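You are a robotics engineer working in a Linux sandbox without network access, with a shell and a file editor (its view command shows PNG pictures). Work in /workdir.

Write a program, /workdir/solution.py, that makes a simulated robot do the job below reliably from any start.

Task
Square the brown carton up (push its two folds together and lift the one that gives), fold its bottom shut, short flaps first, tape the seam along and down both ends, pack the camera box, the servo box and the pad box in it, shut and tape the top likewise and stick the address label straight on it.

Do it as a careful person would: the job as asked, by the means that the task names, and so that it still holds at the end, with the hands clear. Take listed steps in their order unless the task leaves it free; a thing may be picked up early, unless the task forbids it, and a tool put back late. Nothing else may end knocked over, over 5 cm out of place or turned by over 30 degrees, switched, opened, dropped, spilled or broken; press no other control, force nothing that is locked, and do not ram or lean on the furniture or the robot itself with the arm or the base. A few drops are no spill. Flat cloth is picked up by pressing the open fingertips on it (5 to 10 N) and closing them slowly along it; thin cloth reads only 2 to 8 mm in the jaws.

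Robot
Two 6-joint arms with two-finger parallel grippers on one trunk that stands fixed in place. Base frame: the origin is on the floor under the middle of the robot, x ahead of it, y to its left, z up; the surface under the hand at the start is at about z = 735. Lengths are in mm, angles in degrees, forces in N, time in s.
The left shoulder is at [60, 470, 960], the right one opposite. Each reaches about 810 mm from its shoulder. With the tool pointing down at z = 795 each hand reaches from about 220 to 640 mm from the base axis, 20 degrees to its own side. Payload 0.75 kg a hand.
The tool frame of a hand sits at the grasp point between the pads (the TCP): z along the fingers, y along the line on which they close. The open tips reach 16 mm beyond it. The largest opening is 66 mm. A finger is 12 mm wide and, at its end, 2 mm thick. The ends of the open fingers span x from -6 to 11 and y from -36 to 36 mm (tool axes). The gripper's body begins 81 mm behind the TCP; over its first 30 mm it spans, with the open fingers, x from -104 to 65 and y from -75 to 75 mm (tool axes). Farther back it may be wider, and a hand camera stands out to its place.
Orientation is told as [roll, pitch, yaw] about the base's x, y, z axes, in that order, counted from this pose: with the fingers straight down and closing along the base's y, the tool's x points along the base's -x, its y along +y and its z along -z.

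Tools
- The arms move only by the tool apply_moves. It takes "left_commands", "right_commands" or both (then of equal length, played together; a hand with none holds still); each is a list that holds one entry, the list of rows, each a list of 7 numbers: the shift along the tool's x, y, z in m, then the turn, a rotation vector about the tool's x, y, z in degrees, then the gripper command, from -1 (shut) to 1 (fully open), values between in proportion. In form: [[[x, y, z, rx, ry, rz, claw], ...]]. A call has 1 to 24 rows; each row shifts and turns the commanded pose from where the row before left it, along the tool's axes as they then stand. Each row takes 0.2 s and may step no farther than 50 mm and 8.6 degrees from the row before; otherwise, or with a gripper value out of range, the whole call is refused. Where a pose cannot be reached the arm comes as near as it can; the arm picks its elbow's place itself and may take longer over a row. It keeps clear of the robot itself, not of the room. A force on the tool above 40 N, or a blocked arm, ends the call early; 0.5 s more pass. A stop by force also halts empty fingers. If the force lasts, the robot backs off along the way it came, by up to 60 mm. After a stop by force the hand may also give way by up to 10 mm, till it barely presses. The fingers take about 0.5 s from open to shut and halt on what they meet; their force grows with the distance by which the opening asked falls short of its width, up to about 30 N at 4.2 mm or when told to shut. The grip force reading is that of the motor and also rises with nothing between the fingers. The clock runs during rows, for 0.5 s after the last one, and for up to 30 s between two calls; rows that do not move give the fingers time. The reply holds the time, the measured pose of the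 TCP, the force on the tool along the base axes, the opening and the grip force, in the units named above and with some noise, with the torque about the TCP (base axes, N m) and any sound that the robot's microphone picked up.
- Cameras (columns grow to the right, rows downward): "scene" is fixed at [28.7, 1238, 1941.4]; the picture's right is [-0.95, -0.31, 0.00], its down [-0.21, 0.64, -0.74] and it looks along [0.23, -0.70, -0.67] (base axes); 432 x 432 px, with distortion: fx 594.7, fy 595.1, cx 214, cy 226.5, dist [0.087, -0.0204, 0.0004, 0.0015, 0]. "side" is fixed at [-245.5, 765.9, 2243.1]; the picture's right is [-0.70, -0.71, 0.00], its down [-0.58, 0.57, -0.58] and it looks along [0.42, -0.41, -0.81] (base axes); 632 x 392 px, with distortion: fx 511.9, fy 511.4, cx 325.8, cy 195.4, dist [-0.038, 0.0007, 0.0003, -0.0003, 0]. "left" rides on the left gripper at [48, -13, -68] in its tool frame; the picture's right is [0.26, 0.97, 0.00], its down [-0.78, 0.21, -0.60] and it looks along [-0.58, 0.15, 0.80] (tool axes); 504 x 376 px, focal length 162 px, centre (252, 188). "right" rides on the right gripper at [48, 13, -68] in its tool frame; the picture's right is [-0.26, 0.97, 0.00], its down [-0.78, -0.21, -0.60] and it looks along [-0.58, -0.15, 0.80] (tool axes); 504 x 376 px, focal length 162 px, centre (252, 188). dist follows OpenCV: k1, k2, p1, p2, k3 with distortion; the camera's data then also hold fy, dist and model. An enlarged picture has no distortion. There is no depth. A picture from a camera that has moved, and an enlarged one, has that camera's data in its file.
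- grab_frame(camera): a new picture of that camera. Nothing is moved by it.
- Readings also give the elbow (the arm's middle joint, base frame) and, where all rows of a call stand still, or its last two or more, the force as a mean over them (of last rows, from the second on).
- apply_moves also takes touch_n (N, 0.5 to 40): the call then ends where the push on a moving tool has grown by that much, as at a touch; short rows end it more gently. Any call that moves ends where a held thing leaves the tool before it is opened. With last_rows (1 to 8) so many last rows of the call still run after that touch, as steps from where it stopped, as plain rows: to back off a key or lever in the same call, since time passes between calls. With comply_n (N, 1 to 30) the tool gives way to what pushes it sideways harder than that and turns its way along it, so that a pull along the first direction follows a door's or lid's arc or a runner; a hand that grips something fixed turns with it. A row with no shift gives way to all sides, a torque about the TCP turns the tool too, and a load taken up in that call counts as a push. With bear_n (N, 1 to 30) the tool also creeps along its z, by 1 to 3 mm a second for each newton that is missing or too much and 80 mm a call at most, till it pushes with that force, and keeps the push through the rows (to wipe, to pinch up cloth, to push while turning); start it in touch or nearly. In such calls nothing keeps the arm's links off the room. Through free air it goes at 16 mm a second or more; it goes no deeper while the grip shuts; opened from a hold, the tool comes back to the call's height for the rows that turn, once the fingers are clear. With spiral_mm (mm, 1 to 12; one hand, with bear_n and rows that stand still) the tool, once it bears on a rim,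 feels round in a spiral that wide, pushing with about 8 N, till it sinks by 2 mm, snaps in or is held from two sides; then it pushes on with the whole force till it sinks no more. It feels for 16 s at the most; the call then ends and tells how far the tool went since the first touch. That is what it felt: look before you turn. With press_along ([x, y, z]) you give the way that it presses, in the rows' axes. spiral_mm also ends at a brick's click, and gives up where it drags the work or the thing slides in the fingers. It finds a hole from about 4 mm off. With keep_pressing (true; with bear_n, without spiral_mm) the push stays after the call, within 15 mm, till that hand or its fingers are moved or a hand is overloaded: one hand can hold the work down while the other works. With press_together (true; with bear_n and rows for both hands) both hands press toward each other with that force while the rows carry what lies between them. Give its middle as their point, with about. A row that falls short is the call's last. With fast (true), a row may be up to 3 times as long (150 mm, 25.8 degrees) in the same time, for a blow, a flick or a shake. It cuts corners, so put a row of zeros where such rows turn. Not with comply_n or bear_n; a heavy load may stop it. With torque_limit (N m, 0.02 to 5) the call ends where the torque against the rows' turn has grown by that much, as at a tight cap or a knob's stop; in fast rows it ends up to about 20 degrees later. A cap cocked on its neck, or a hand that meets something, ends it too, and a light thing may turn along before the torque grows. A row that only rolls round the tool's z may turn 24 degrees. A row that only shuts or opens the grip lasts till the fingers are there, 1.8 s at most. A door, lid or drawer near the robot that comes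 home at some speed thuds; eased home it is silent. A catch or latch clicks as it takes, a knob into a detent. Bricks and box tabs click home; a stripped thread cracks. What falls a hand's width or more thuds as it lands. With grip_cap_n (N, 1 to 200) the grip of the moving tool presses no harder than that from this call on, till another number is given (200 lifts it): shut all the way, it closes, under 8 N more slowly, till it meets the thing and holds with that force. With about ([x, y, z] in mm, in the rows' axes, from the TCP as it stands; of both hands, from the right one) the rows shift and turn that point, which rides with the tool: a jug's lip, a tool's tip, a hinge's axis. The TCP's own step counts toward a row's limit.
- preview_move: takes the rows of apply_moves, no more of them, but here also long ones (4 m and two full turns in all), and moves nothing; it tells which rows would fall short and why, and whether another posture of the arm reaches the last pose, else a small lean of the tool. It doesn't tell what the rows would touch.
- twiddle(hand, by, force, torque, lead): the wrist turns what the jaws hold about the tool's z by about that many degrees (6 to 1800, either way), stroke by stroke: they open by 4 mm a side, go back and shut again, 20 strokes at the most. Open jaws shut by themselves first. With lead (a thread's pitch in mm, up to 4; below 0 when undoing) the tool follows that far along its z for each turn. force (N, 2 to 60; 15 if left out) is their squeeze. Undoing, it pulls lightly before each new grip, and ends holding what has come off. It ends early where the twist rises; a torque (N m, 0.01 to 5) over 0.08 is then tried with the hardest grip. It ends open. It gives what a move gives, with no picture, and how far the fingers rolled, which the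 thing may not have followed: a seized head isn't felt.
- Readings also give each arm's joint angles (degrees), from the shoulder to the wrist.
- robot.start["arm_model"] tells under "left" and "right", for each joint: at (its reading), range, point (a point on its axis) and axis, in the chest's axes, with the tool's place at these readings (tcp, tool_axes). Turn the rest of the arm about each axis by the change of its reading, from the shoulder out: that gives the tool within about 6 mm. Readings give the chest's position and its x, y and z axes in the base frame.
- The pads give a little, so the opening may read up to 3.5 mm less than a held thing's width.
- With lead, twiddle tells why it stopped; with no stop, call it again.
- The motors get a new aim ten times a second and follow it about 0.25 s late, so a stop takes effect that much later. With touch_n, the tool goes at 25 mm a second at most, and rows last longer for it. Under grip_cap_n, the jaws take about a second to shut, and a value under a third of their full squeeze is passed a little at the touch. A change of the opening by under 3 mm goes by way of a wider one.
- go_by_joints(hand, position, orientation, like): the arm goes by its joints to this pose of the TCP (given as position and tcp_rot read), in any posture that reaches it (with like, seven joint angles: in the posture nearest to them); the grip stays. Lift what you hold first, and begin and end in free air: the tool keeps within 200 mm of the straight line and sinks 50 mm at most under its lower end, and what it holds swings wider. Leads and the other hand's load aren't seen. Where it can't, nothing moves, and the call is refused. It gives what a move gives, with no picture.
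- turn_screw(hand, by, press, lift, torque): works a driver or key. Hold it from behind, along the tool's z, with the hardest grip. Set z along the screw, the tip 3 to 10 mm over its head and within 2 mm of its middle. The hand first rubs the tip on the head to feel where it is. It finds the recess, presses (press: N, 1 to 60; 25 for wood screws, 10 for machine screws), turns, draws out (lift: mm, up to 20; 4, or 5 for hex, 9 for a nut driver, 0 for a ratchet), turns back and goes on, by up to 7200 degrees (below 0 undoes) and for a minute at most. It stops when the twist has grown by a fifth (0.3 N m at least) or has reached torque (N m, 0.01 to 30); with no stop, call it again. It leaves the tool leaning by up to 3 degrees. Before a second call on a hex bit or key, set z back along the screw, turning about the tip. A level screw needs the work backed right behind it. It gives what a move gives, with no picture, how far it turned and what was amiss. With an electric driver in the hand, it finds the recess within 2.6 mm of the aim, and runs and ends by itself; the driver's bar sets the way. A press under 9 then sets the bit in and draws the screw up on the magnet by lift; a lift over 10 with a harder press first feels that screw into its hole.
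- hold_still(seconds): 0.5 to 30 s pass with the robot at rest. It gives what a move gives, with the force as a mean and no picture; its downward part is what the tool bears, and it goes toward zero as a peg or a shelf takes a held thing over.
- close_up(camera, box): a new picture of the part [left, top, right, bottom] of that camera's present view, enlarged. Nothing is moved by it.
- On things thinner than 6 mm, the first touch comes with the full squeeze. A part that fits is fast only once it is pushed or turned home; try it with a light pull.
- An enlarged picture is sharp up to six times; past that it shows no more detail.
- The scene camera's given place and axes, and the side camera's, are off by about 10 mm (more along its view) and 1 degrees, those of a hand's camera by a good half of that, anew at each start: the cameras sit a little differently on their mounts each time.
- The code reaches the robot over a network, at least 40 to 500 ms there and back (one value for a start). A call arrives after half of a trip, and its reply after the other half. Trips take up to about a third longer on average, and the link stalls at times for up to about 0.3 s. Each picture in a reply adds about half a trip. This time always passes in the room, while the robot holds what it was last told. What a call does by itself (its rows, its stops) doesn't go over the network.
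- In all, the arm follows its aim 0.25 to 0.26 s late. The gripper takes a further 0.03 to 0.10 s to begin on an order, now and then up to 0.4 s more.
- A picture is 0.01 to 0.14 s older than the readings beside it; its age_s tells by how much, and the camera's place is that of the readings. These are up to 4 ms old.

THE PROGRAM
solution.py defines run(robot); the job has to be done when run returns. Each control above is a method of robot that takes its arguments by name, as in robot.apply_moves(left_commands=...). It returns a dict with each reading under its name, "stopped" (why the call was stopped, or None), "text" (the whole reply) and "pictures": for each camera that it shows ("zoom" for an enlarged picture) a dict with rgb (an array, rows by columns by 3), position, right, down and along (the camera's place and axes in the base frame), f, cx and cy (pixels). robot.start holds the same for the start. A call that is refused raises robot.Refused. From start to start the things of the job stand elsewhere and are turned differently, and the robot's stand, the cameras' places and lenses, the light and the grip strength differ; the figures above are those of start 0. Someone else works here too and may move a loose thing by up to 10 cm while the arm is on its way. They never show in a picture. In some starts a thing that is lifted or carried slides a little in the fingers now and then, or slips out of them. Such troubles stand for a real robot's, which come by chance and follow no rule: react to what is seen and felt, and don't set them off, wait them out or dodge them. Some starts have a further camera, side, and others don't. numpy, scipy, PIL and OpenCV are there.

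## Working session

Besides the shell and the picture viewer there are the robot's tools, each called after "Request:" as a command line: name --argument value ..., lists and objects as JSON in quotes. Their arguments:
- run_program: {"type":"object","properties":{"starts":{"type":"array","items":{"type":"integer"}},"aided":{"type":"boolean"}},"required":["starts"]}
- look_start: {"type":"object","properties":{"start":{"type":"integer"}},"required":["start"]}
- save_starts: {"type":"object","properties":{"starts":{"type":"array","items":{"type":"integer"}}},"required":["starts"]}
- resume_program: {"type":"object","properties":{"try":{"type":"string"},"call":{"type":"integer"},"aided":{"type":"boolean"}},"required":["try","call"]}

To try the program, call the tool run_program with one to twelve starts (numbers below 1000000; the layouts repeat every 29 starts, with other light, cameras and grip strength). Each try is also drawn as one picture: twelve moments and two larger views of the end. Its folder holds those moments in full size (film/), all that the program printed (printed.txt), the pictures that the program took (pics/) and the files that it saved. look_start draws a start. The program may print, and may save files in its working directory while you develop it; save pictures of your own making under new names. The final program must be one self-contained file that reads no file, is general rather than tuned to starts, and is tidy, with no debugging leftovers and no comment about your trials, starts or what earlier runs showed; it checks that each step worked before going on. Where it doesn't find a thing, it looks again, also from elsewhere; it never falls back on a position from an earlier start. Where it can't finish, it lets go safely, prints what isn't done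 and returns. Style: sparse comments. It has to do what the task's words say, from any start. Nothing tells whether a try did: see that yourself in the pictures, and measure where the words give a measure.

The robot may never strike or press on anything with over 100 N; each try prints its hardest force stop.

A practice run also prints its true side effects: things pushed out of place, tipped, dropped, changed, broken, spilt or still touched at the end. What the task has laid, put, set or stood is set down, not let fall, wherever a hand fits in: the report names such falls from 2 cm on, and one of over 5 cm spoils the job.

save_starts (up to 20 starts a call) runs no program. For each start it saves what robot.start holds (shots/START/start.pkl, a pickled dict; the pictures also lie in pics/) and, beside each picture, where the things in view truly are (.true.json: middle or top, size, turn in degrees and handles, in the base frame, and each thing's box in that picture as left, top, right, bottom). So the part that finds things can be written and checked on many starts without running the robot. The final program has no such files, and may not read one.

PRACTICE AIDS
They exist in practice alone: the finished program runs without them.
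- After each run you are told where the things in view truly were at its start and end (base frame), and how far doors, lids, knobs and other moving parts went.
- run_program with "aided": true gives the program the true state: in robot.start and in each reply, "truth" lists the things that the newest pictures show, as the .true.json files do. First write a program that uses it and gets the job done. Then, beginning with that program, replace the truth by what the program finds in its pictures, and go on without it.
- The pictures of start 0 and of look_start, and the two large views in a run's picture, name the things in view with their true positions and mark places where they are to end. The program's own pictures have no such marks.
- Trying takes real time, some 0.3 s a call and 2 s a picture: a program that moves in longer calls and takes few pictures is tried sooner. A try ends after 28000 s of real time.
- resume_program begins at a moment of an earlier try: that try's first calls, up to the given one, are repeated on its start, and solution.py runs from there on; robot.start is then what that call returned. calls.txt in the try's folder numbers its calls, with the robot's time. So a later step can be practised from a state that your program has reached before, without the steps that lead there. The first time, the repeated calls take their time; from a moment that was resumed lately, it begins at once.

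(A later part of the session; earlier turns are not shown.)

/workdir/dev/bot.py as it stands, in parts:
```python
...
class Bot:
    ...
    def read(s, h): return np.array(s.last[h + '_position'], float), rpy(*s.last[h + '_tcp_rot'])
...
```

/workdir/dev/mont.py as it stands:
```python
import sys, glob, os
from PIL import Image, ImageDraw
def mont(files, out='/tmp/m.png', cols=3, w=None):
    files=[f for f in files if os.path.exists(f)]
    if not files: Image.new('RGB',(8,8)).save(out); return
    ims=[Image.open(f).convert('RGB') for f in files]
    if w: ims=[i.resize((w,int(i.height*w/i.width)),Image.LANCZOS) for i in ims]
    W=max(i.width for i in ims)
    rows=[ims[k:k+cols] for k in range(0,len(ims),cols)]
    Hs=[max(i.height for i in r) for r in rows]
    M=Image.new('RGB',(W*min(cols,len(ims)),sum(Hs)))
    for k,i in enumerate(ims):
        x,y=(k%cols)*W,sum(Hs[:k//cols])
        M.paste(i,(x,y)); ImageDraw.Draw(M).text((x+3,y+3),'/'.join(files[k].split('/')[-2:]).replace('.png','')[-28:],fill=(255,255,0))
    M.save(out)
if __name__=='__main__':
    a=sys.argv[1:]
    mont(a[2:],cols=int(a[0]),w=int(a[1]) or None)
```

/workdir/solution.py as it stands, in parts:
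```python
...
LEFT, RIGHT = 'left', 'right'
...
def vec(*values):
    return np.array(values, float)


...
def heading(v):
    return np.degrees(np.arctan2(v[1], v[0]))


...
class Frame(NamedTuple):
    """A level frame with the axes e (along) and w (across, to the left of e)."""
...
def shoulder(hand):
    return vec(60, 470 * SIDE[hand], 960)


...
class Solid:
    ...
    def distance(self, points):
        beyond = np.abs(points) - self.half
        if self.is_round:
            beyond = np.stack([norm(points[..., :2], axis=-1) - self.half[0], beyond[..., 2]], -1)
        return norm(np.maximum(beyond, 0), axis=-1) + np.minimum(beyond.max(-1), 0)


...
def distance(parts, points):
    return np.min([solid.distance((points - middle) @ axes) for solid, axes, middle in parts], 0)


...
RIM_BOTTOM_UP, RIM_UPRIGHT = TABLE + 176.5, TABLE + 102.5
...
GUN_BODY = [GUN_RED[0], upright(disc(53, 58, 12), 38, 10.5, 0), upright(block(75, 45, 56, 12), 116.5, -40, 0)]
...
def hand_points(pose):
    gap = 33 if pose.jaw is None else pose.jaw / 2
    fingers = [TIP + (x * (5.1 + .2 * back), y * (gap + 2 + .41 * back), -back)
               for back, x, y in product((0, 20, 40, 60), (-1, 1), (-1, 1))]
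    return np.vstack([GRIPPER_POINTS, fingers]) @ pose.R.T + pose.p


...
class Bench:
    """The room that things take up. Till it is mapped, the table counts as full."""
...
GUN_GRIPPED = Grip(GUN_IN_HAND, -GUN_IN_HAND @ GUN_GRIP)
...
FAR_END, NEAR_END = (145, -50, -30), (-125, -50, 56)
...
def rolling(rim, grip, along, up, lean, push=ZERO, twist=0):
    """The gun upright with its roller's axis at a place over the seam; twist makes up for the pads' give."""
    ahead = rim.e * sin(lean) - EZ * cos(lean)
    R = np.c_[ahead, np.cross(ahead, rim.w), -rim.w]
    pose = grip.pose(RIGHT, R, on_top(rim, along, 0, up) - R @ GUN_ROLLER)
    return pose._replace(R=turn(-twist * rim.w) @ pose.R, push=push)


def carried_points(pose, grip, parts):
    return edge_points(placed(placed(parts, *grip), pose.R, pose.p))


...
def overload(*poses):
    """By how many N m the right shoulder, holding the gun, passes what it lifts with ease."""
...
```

View /tmp/m.png

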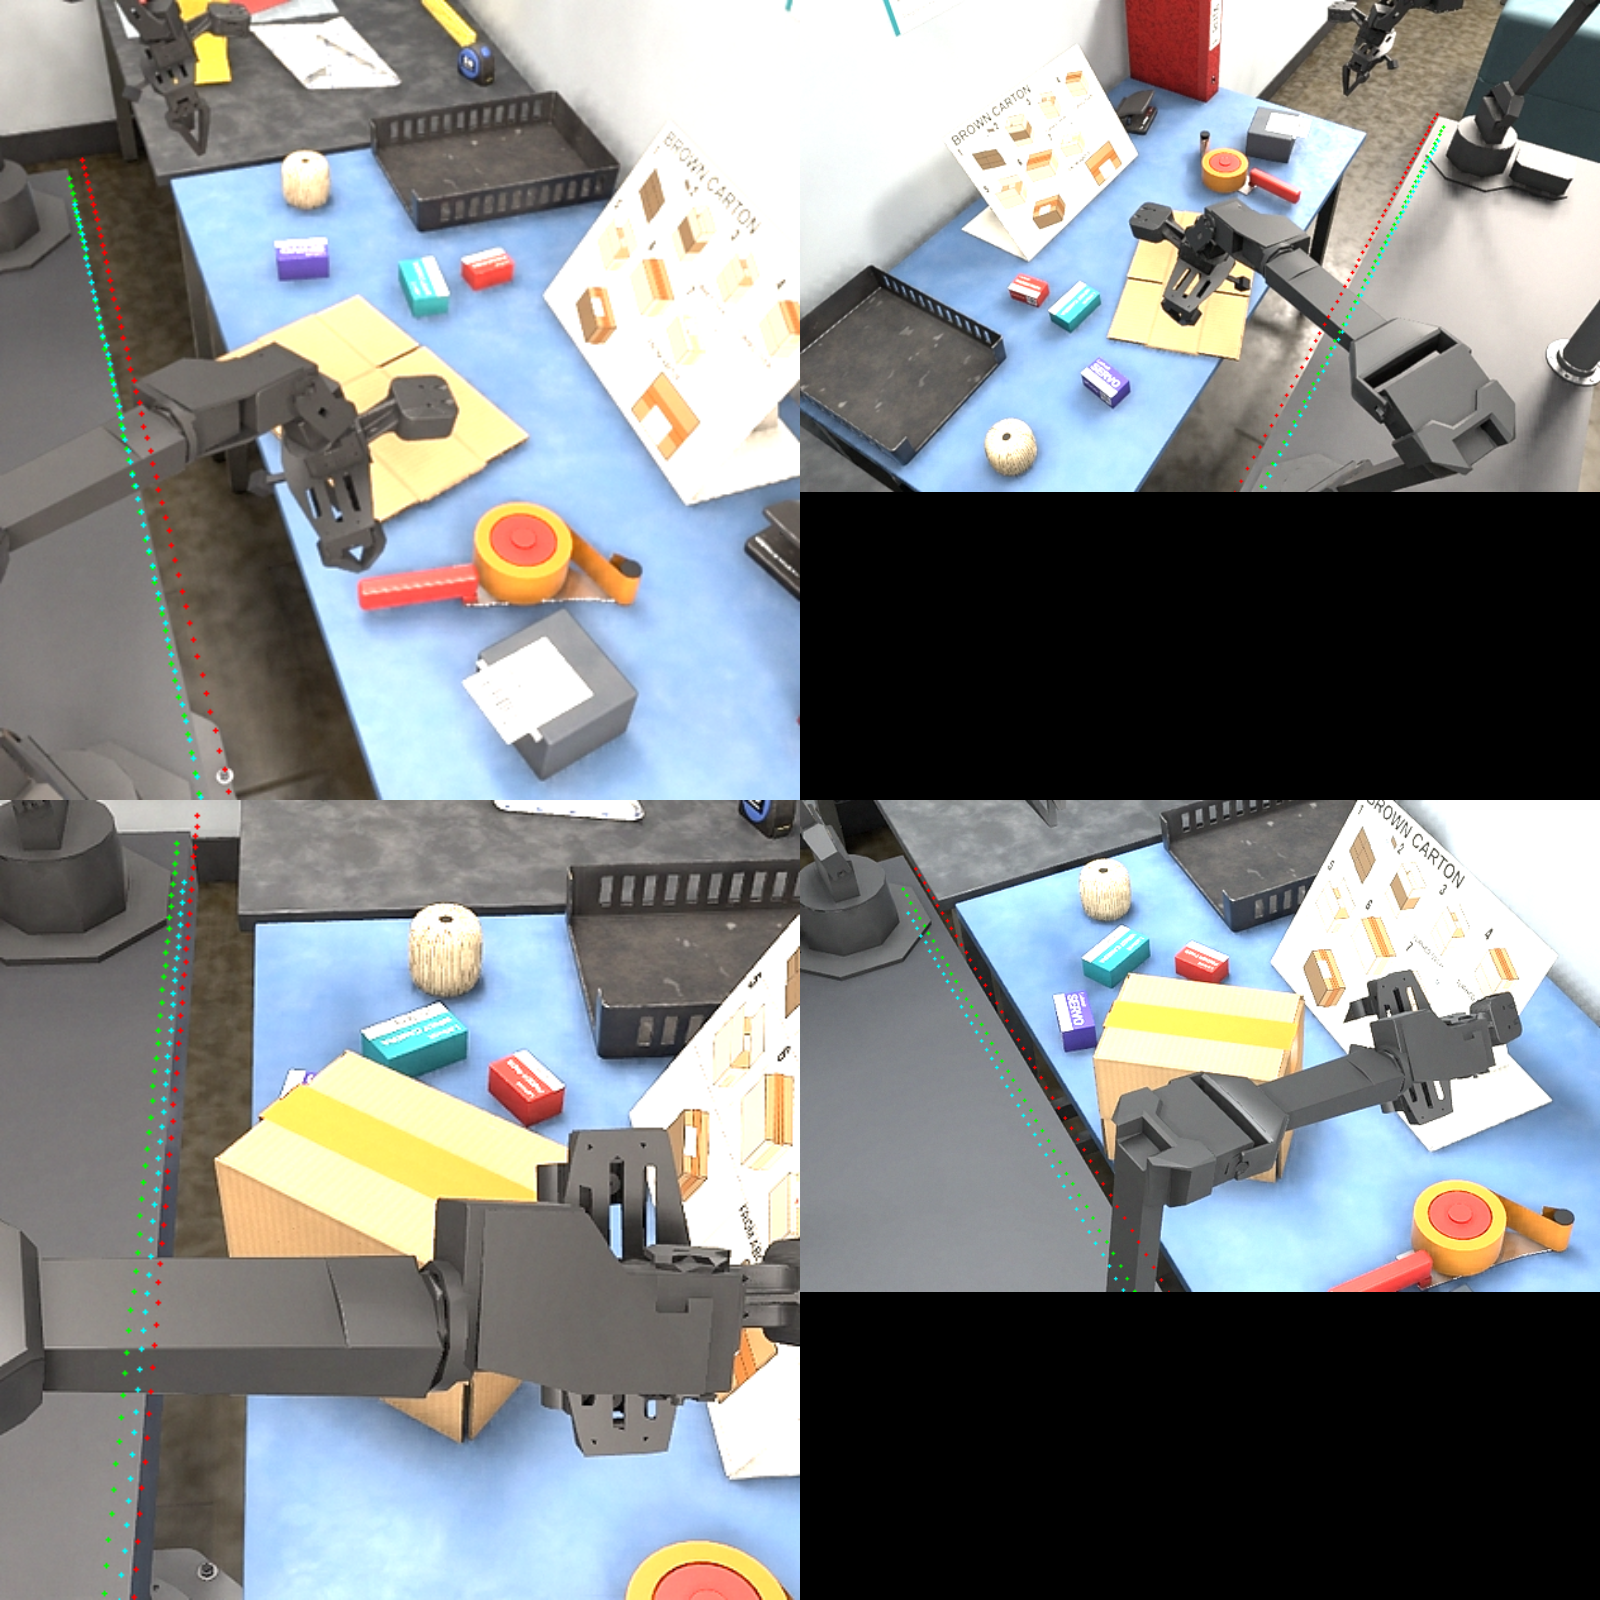

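```bash
cd /workdir; for n in 16 6 4; do grep -B5 -A1 "snap" runs/087_start$n/log.txt | cut -c1-130 | head -7; echo; done; cat > /tmp/t.py <<'E'
import glob
src = ''.join(open(f).read() for f in sorted(glob.glob('/workdir/dev/src/[a-f]_*.py'))); exec(src)
np.set_printoptions(precision=0, suppress=True)
B=Bench(); rob=B.bulk['robot']
for x,y in (365,-10),(385,-25),(400,-35):
    rim=Frame(x,y,heading(vec(x,y,0)-shoulder(RIGHT))-94,RIM_UPRIGHT)
    P=[rolling(rim,GUN_GRIPPED,a,-50,l) for a,l in [(-125,56),(-132,56),*zip(range(-145, -251, -15), (48, 38, 30, 24, 20, 17, 15, 15))]]
    print(x,'gun',[round(distance(rob,carried_points(p,GUN_GRIPPED,GUN_BODY)).min()) for p in P],'hand',[round(distance(rob,hand_points(p)).min()) for p in P], overload(P[0]),overload(rolling(rim,GUN_GRIPPED,*FAR_END)))
    print([rolling(rim._replace(z=RIM_BOTTOM_UP),GUN_GRIPPED,a,-50,l).p for a,l in zip(range(-145, -251, -15), (48, 38, 30, 24, 20, 17, 15, 15))][:5])
E
python3 /tmp/t.py; grep -E "plan \(|locate" runs/084_start0/log.txt | tail -3 | cut -c1-100;  grep -E "locate" runs/084_start3/log.txt | tail -2 | cut -c1-100; grep -n "def tape_near_end" -A16 runs/084_start0/solution.py; grep -B6 "snap" runs/084_start0/log.txt | tail -7 | cut -c1-120
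```

```text
  . 291 440s a  r [158 155 991] e[-1.  -0.1 -1.6] r0.3 F[ 0 -4 -3] o22.5   
  . 292 441s a  r [ 163  151 1008] e[ 0.5 -2.3 -0.4] r0.3 F[ 0  6 -7] o22.5   
  . 293 443s a  r [ 173  144 1026] e[-0.5 -1.9 -0.3] r0.4 F[ 0  6 -7] o22.5   
  . 294 444s a  r [ 179  139 1036] e[ 0.3 -1.2 -1.6] r0.2 F[ 0  6 -6] o22.5   
  . 295 445s a  r [ 182  137 1042] e[ 0.7 -0.9 -0.4] r0.2 F[ 0  7 -6] o22.5   
  . 296 445s a  r [ 180  138 1044] e[-0.2 -0.4  0.6] r0.4 F[ 0  0 -8] o22.5 HEARD snap  
  . 297 447s a  l [455  66 991] e[1.1 0.  2.7] r0.3 F[ 0  0 -2] o0.0   

  . 320 630s a  r [157 151 990] e[-0.3 -1.1 -1.9] r0.2 F[ 0 -5 -3] o23.5   
  . 321 631s a  r [ 162  147 1007] e[ 0.1 -0.3  1.3] r0.3 F[ 0  7 -7] o23.5   
  . 322 632s a  r [ 171  140 1024] e[-0.4 -0.7  1.1] r0.2 F[-1  7 -7] o23.5   
  . 323 634s a  r [ 177  135 1034] e[ 0.2 -0.7  0.7] r0.1 F[ 0  7 -5] o23.5   
  . 324 635s a  r [ 180  133 1040] e[ 1.3 -1.2 -0.1] r0.3 F[-1  7 -7] o23.4   
  . 325 636s a  r [ 178  134 1042] e[ 0.5 -1.5  0.2] r0.3 F[ 0  0 -7] o23.4 HEARD snap  
  . 326 639s a  l [451  61 991] e[-0.1  1.9  1.4] r0.5 F[-1  1 -3] o0.0   

  . 322 534s a  r [194 162 991] e[ 0.5  0.2 -1.9] r0.5 F[-4  4 -2] o23.6 HEARD rip, rip  
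  . 323 535s a  r [189 166 991] e[-1.4  0.3 -3.3] r0.3 F[-1 -6 -3] o23.4   
  . 324 536s a  r [ 193  163 1008] e[0.5 0.2 2.4] r0.2 F[-1  7 -7] o23.4   
  . 325 537s a  r [ 203  155 1025] e[0.2 0.2 1.8] r0.3 F[ 0  7 -6] o23.4   
  . 326 539s a  r [ 209  150 1035] e[ 0.5 -0.   2.3] r0.2 F[ 0  7 -7] o23.4   
  . 327 540s a  r [ 212  148 1041] e[ 0.2 -0.3  2.3] r0.5 F[ 0  6 -7] o23.4 HEARD snap  
  . 328 542s a  l [483  74 991] e[ 0.2  1.3 -1.1] r0.1 F[-1  1 -2] o0.0   

365 gun [16, 13, 7, 0, -3, -9, -18, -26, -35, -44] hand [4, 4, 24, 47, 58, 63, 65, 66, 67, 67] 0.1285726986958693 0.0
[array([ 163.,  145., 1006.]), array([ 172.,  138., 1023.]), array([ 178.,  133., 1033.]), array([ 181.,  132., 1038.]), array([ 179.,  133., 1041.])]
385 gun [30, 27, 31, 25, 18, 10, 4, -5, -14, -23] hand [4, 4, 24, 47, 58, 63, 65, 66, 67, 67] 0.1135511971058989 0.0
[array([ 190.,  139., 1006.]), array([ 199.,  132., 1023.]), array([ 205.,  127., 1033.]), array([ 207.,  125., 1038.]), array([ 205.,  126., 1041.])]
400 gun [44, 40, 46, 44, 36, 29, 21, 13, 3, -5] hand [4, 4, 24, 47, 58, 63, 65, 66, 67, 67] 0.13165189504224095 0.0
[array([ 211.,  136., 1006.]), array([ 219.,  128., 1023.]), array([ 225.,  123., 1033.]), array([ 227.,  120., 1038.]), array([ 225.,  122., 1041.])]
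   locate (381 8 -32.1) [51.5 89.4 51.4 87.6] TRUE (378 4 -32) z787 bT=50 fT=51 lT=88 lW=89 rT=88
   locate (380 8 -32.1) [85.1 90.  86.1 89.6] TRUE (378 4 -32) z787 bT=90 fT=90 lT=90 lW=89 rT=90
   locate (380 8 -32.1) [84.7 90.  86.1 90. ] TRUE (378 4 -32) z787 bT=90 fT=90 lT=90 lW=89 rT=90
   locate (379 15 -35.0) [84.5 89.1 86.3 90. ] TRUE (379 16 -34) z787 bT=90 fT=90 lB=90 lT=90 lW=89 
   locate (379 15 -35.1) [84.4 89.1 86.4 90. ] TRUE (379 16 -34) z787 bT=90 fT=90 lT=90 lW=89 rT=90
1642:    def tape_near_end(self):
1643-        """Rolls the tape down the near wall and draws it over the blade."""
1644-        self.roll((-108, 14, 30), (-130, 14, 50), (-130, -16, 62), speed=40)
1645-        self.gun_grip()
1646-        self.roll((-125, -16, 62))
1647-        self.lay(*[(-125, up, 62) for up in (-16, -22, -28, -34, -40, -43, -46)], push=5 * self.carton.e, twist=7)
1648-        self.roll((-132, -46, 62), speed=40)
1649-        for along in range(-150, -241, -15):
1650-            self.roll((along, -45, 45), speed=60)
1651-            if 'snap' in self.heard:
1652-                break
1653-        self.roll((along - 10, -35, 40), speed=60)
1654-
1655-    def tape(self):
1656-        rim = self.locate(self.flaps, SPRUNG, SHUT)
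1657-        self.take_gun()
1658-        self.approach(holding(rim, 90), holding(rim, 0))
  . 566 968s a  r [148 158 911] e[ 0.9  1.8 -0.7] r0.7 F[-4 -2 -1] o23.4 HEARD rip, rip  
  . 567 969s a  r [142 162 911] e[-0.4  0.4 -3.6] r0.3 F[ 0 -6 -2] o23.4   
  . 568 970s a  r [162 150 951] e[-0.2 -0.4  0.5] r0.2 F[ 0  7 -7] o22.4   
  . 569 972s a  r [149 158 951] e[ 0.6  1.1 -5.3] r0.3 F[ 1 -6 -2] o22.4   
  . 570 973s a  r [136 166 951] e[-0.6 -0.5 -3.1] r0.3 F[ 1 -5 -2] o22.4   
  . 571 974s a  r [124 174 951] e[-0.1 -0.5 -4.6] r0.4 F[ 1 -5 -2] o22.4   
  . 572 975s a  r [111 182 951] e[ 1.1 -0.3 -4.7] r0.6 F[ 2 -7 -2] o22.3 HEARD snap  
```

```bash
cd /workdir; grep -h -B4 "in_hand" runs/087_start{5,9,16}/log.txt | grep -E "fit|in_hand" | cut -c1-60 | head -75 | paste - - - - - | tr -s ' ' | cut -c1-200
```

```text
 fit [ 6.6 -0.5 -1.8 3. ] [50]	 fit [ 5.4 3.2 -29. 4.8] [57]	 fit [11.5 -1.8 10.6 3. ] [55]	 fit [ 6.9 -3. -42.6 3.8] [65]	 in_hand [ 6.9 -3. -42.6]
 fit [13.1 9.3 -9.7 -2. ] [97]	 fit [10.9 8.4 -9.3 -1.6] [63]	 fit [11.4 7.2 -7.4 -1. ] [78]	 fit [ -0. -1.3 -14.5 -2.3] [19]	 in_hand [13.1 9.3 -9.7]
 fit [ 0.8 1.9 0.3 -1.8] [97]	 fit [ 0.8 0.9 -0.1 -1.6] [93]	 fit [ 0.8 2. 0.4 -1.8] [97]	 fit [ 0.2 1.1 -9.2 -2.3] [21]	 in_hand [0.8 1.9 0.3]
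 fit [-0.1 0.4 0.1 -1.8] [97]	 fit [ 0.5 -2.7 -1.7 -1.7] [89]	 fit [-0.1 0.5 0.1 -1.8] [95]	 fit [ -0.2 -0.4 -10. -2.5] [20]	 in_hand [-0.1 0.4 0.1]
 fit [ 0.7 2.1 0.5 -2.7] [95]	 fit [ 2.5 -0.5 -3.4 -2.5] [54]	 fit [-0. 0.7 0.2 -1.7] [95]	 fit [ 0.8 0.3 -14. -2.9] [19]	 in_hand [-0. 0.7 0.2]
 fit [-0.1 0.5 0.1 -1.7] [95]	 fit [ 4. -0.5 -5.1 -3. ] [50]	 fit [-0.1 0.6 0.2 -1.7] [97]	 fit [ 0.8 0.4 -13.9 -2.9] [19]	 in_hand [-0.1 0.6 0.2]
 fit [ 0.2 1.7 0.4 -2.4] [97]	 fit [ 0.8 0.2 -1.4 -2. ] [78]	 fit [-0.3 0.6 0.1 -1.7] [97]	 fit [ 0.6 0.6 -14.1 -3. ] [19]	 in_hand [-0.3 0.6 0.1]
 fit [-0.3 0.6 0.1 -1.7] [97]	 fit [ 0.9 -0. -1.6 -2. ] [72]	 fit [-0.3 0.5 0.1 -1.7] [97]	 fit [ 0.6 0.6 -14. -3. ] [19]	 in_hand [-0.3 0.5 0.1]
 fit [-0.9 2. -1.8 0.5] [88]	 fit [-0.9 2. -1.9 0.5] [88]	 fit [-0.8 1.9 -1.8 0.4] [88]	 fit [ -3.6 0.5 -10.8 -3.8] [39]	 in_hand [-0.8 1.9 -1.8]
 fit [ 2.7 -1.6 -0.6 1.1] [79]	 fit [ 2.7 -1.5 -0.6 0.9] [77]	 fit [3.8 2.1 3.5 1.1] [74]	 fit [ 2.2 -0.2 -2.8 -1.7] [46]	 in_hand [ 2.7 -1.6 -0.6]
 fit [-0.9 2. -0.5 -0.3] [85]	 fit [-0.9 2. -0.5 -0.3] [84]	 fit [-0.8 2.1 -0.3 -0.2] [89]	 fit [-1. 1.4 -5.7 -1.9] [37]	 in_hand [-0.8 2.1 -0.3]
 fit [ 3.3 -0.1 -0.7 3.1] [87]	 fit [ 3.4 -0.8 -0.3 3.7] [89]	 fit [ 4.7 -0.4 3.2 4.9] [78]	 fit [ 1.9 -4. -8.8 0.2] [37]	 in_hand [ 3.4 -0.8 -0.3]
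 fit [ 1.8 0.7 -4.8 0. ] [90]	 fit [ 1.7 0.7 -4.9 0. ] [93]	 fit [ 1.3 -2.9 -2.7 0.2] [86]	 fit [ 0.4 1. -6.8 -1. ] [77]	 in_hand [ 1.7 0.7 -4.9]
 fit [13.5 6.3 -9.7 4.8] [55]	 fit [ 13.3 -0.3 -38.3 0.2] [75]	 fit [11.6 -1.5 11.9 2.3] [43]	 fit [ 13.3 0.1 -38.9 0.2] [74]	 in_hand [ 13.3 -0.3 -38.3]
 fit [ 2.5 1.8 -3.6 -1.3] [98]	 fit [ 2.5 1.8 -3.7 -1.3] [98]	 fit [ 2.4 2.5 -3.2 -1.3] [98]	 fit [ 4.1 0.5 -8.6 -2.3] [57]	 in_hand [ 2.4 2.5 -3.2]
```

```bash
cd /workdir; python3 dev/mont.py 3 600 $(ls runs/087_start5/v*inhand.jpg | head -3) $(ls runs/087_start9/v*inhand.jpg | sed -n '6,9p'); ls runs/087_start9/pics | tail -32 | grep png | tr '\n' ' '; python3 dev/mont.py 3 600 $(ls runs/087_start5/pics/*right.png | tail -9 | head -4) $(ls runs/087_start9/pics/*right.png | tail -8 | head -5)
```

```text
427_zoom.png 428_zoom.png 432_right.png 433_zoom.png 434_zoom.png 446_right.png 452_right.png 456_right.png 461_right.png 463_right.png 466_left.png 467_right.png 468_zoom.png 469_zoom.png 472_right.png 473_right.png 
```

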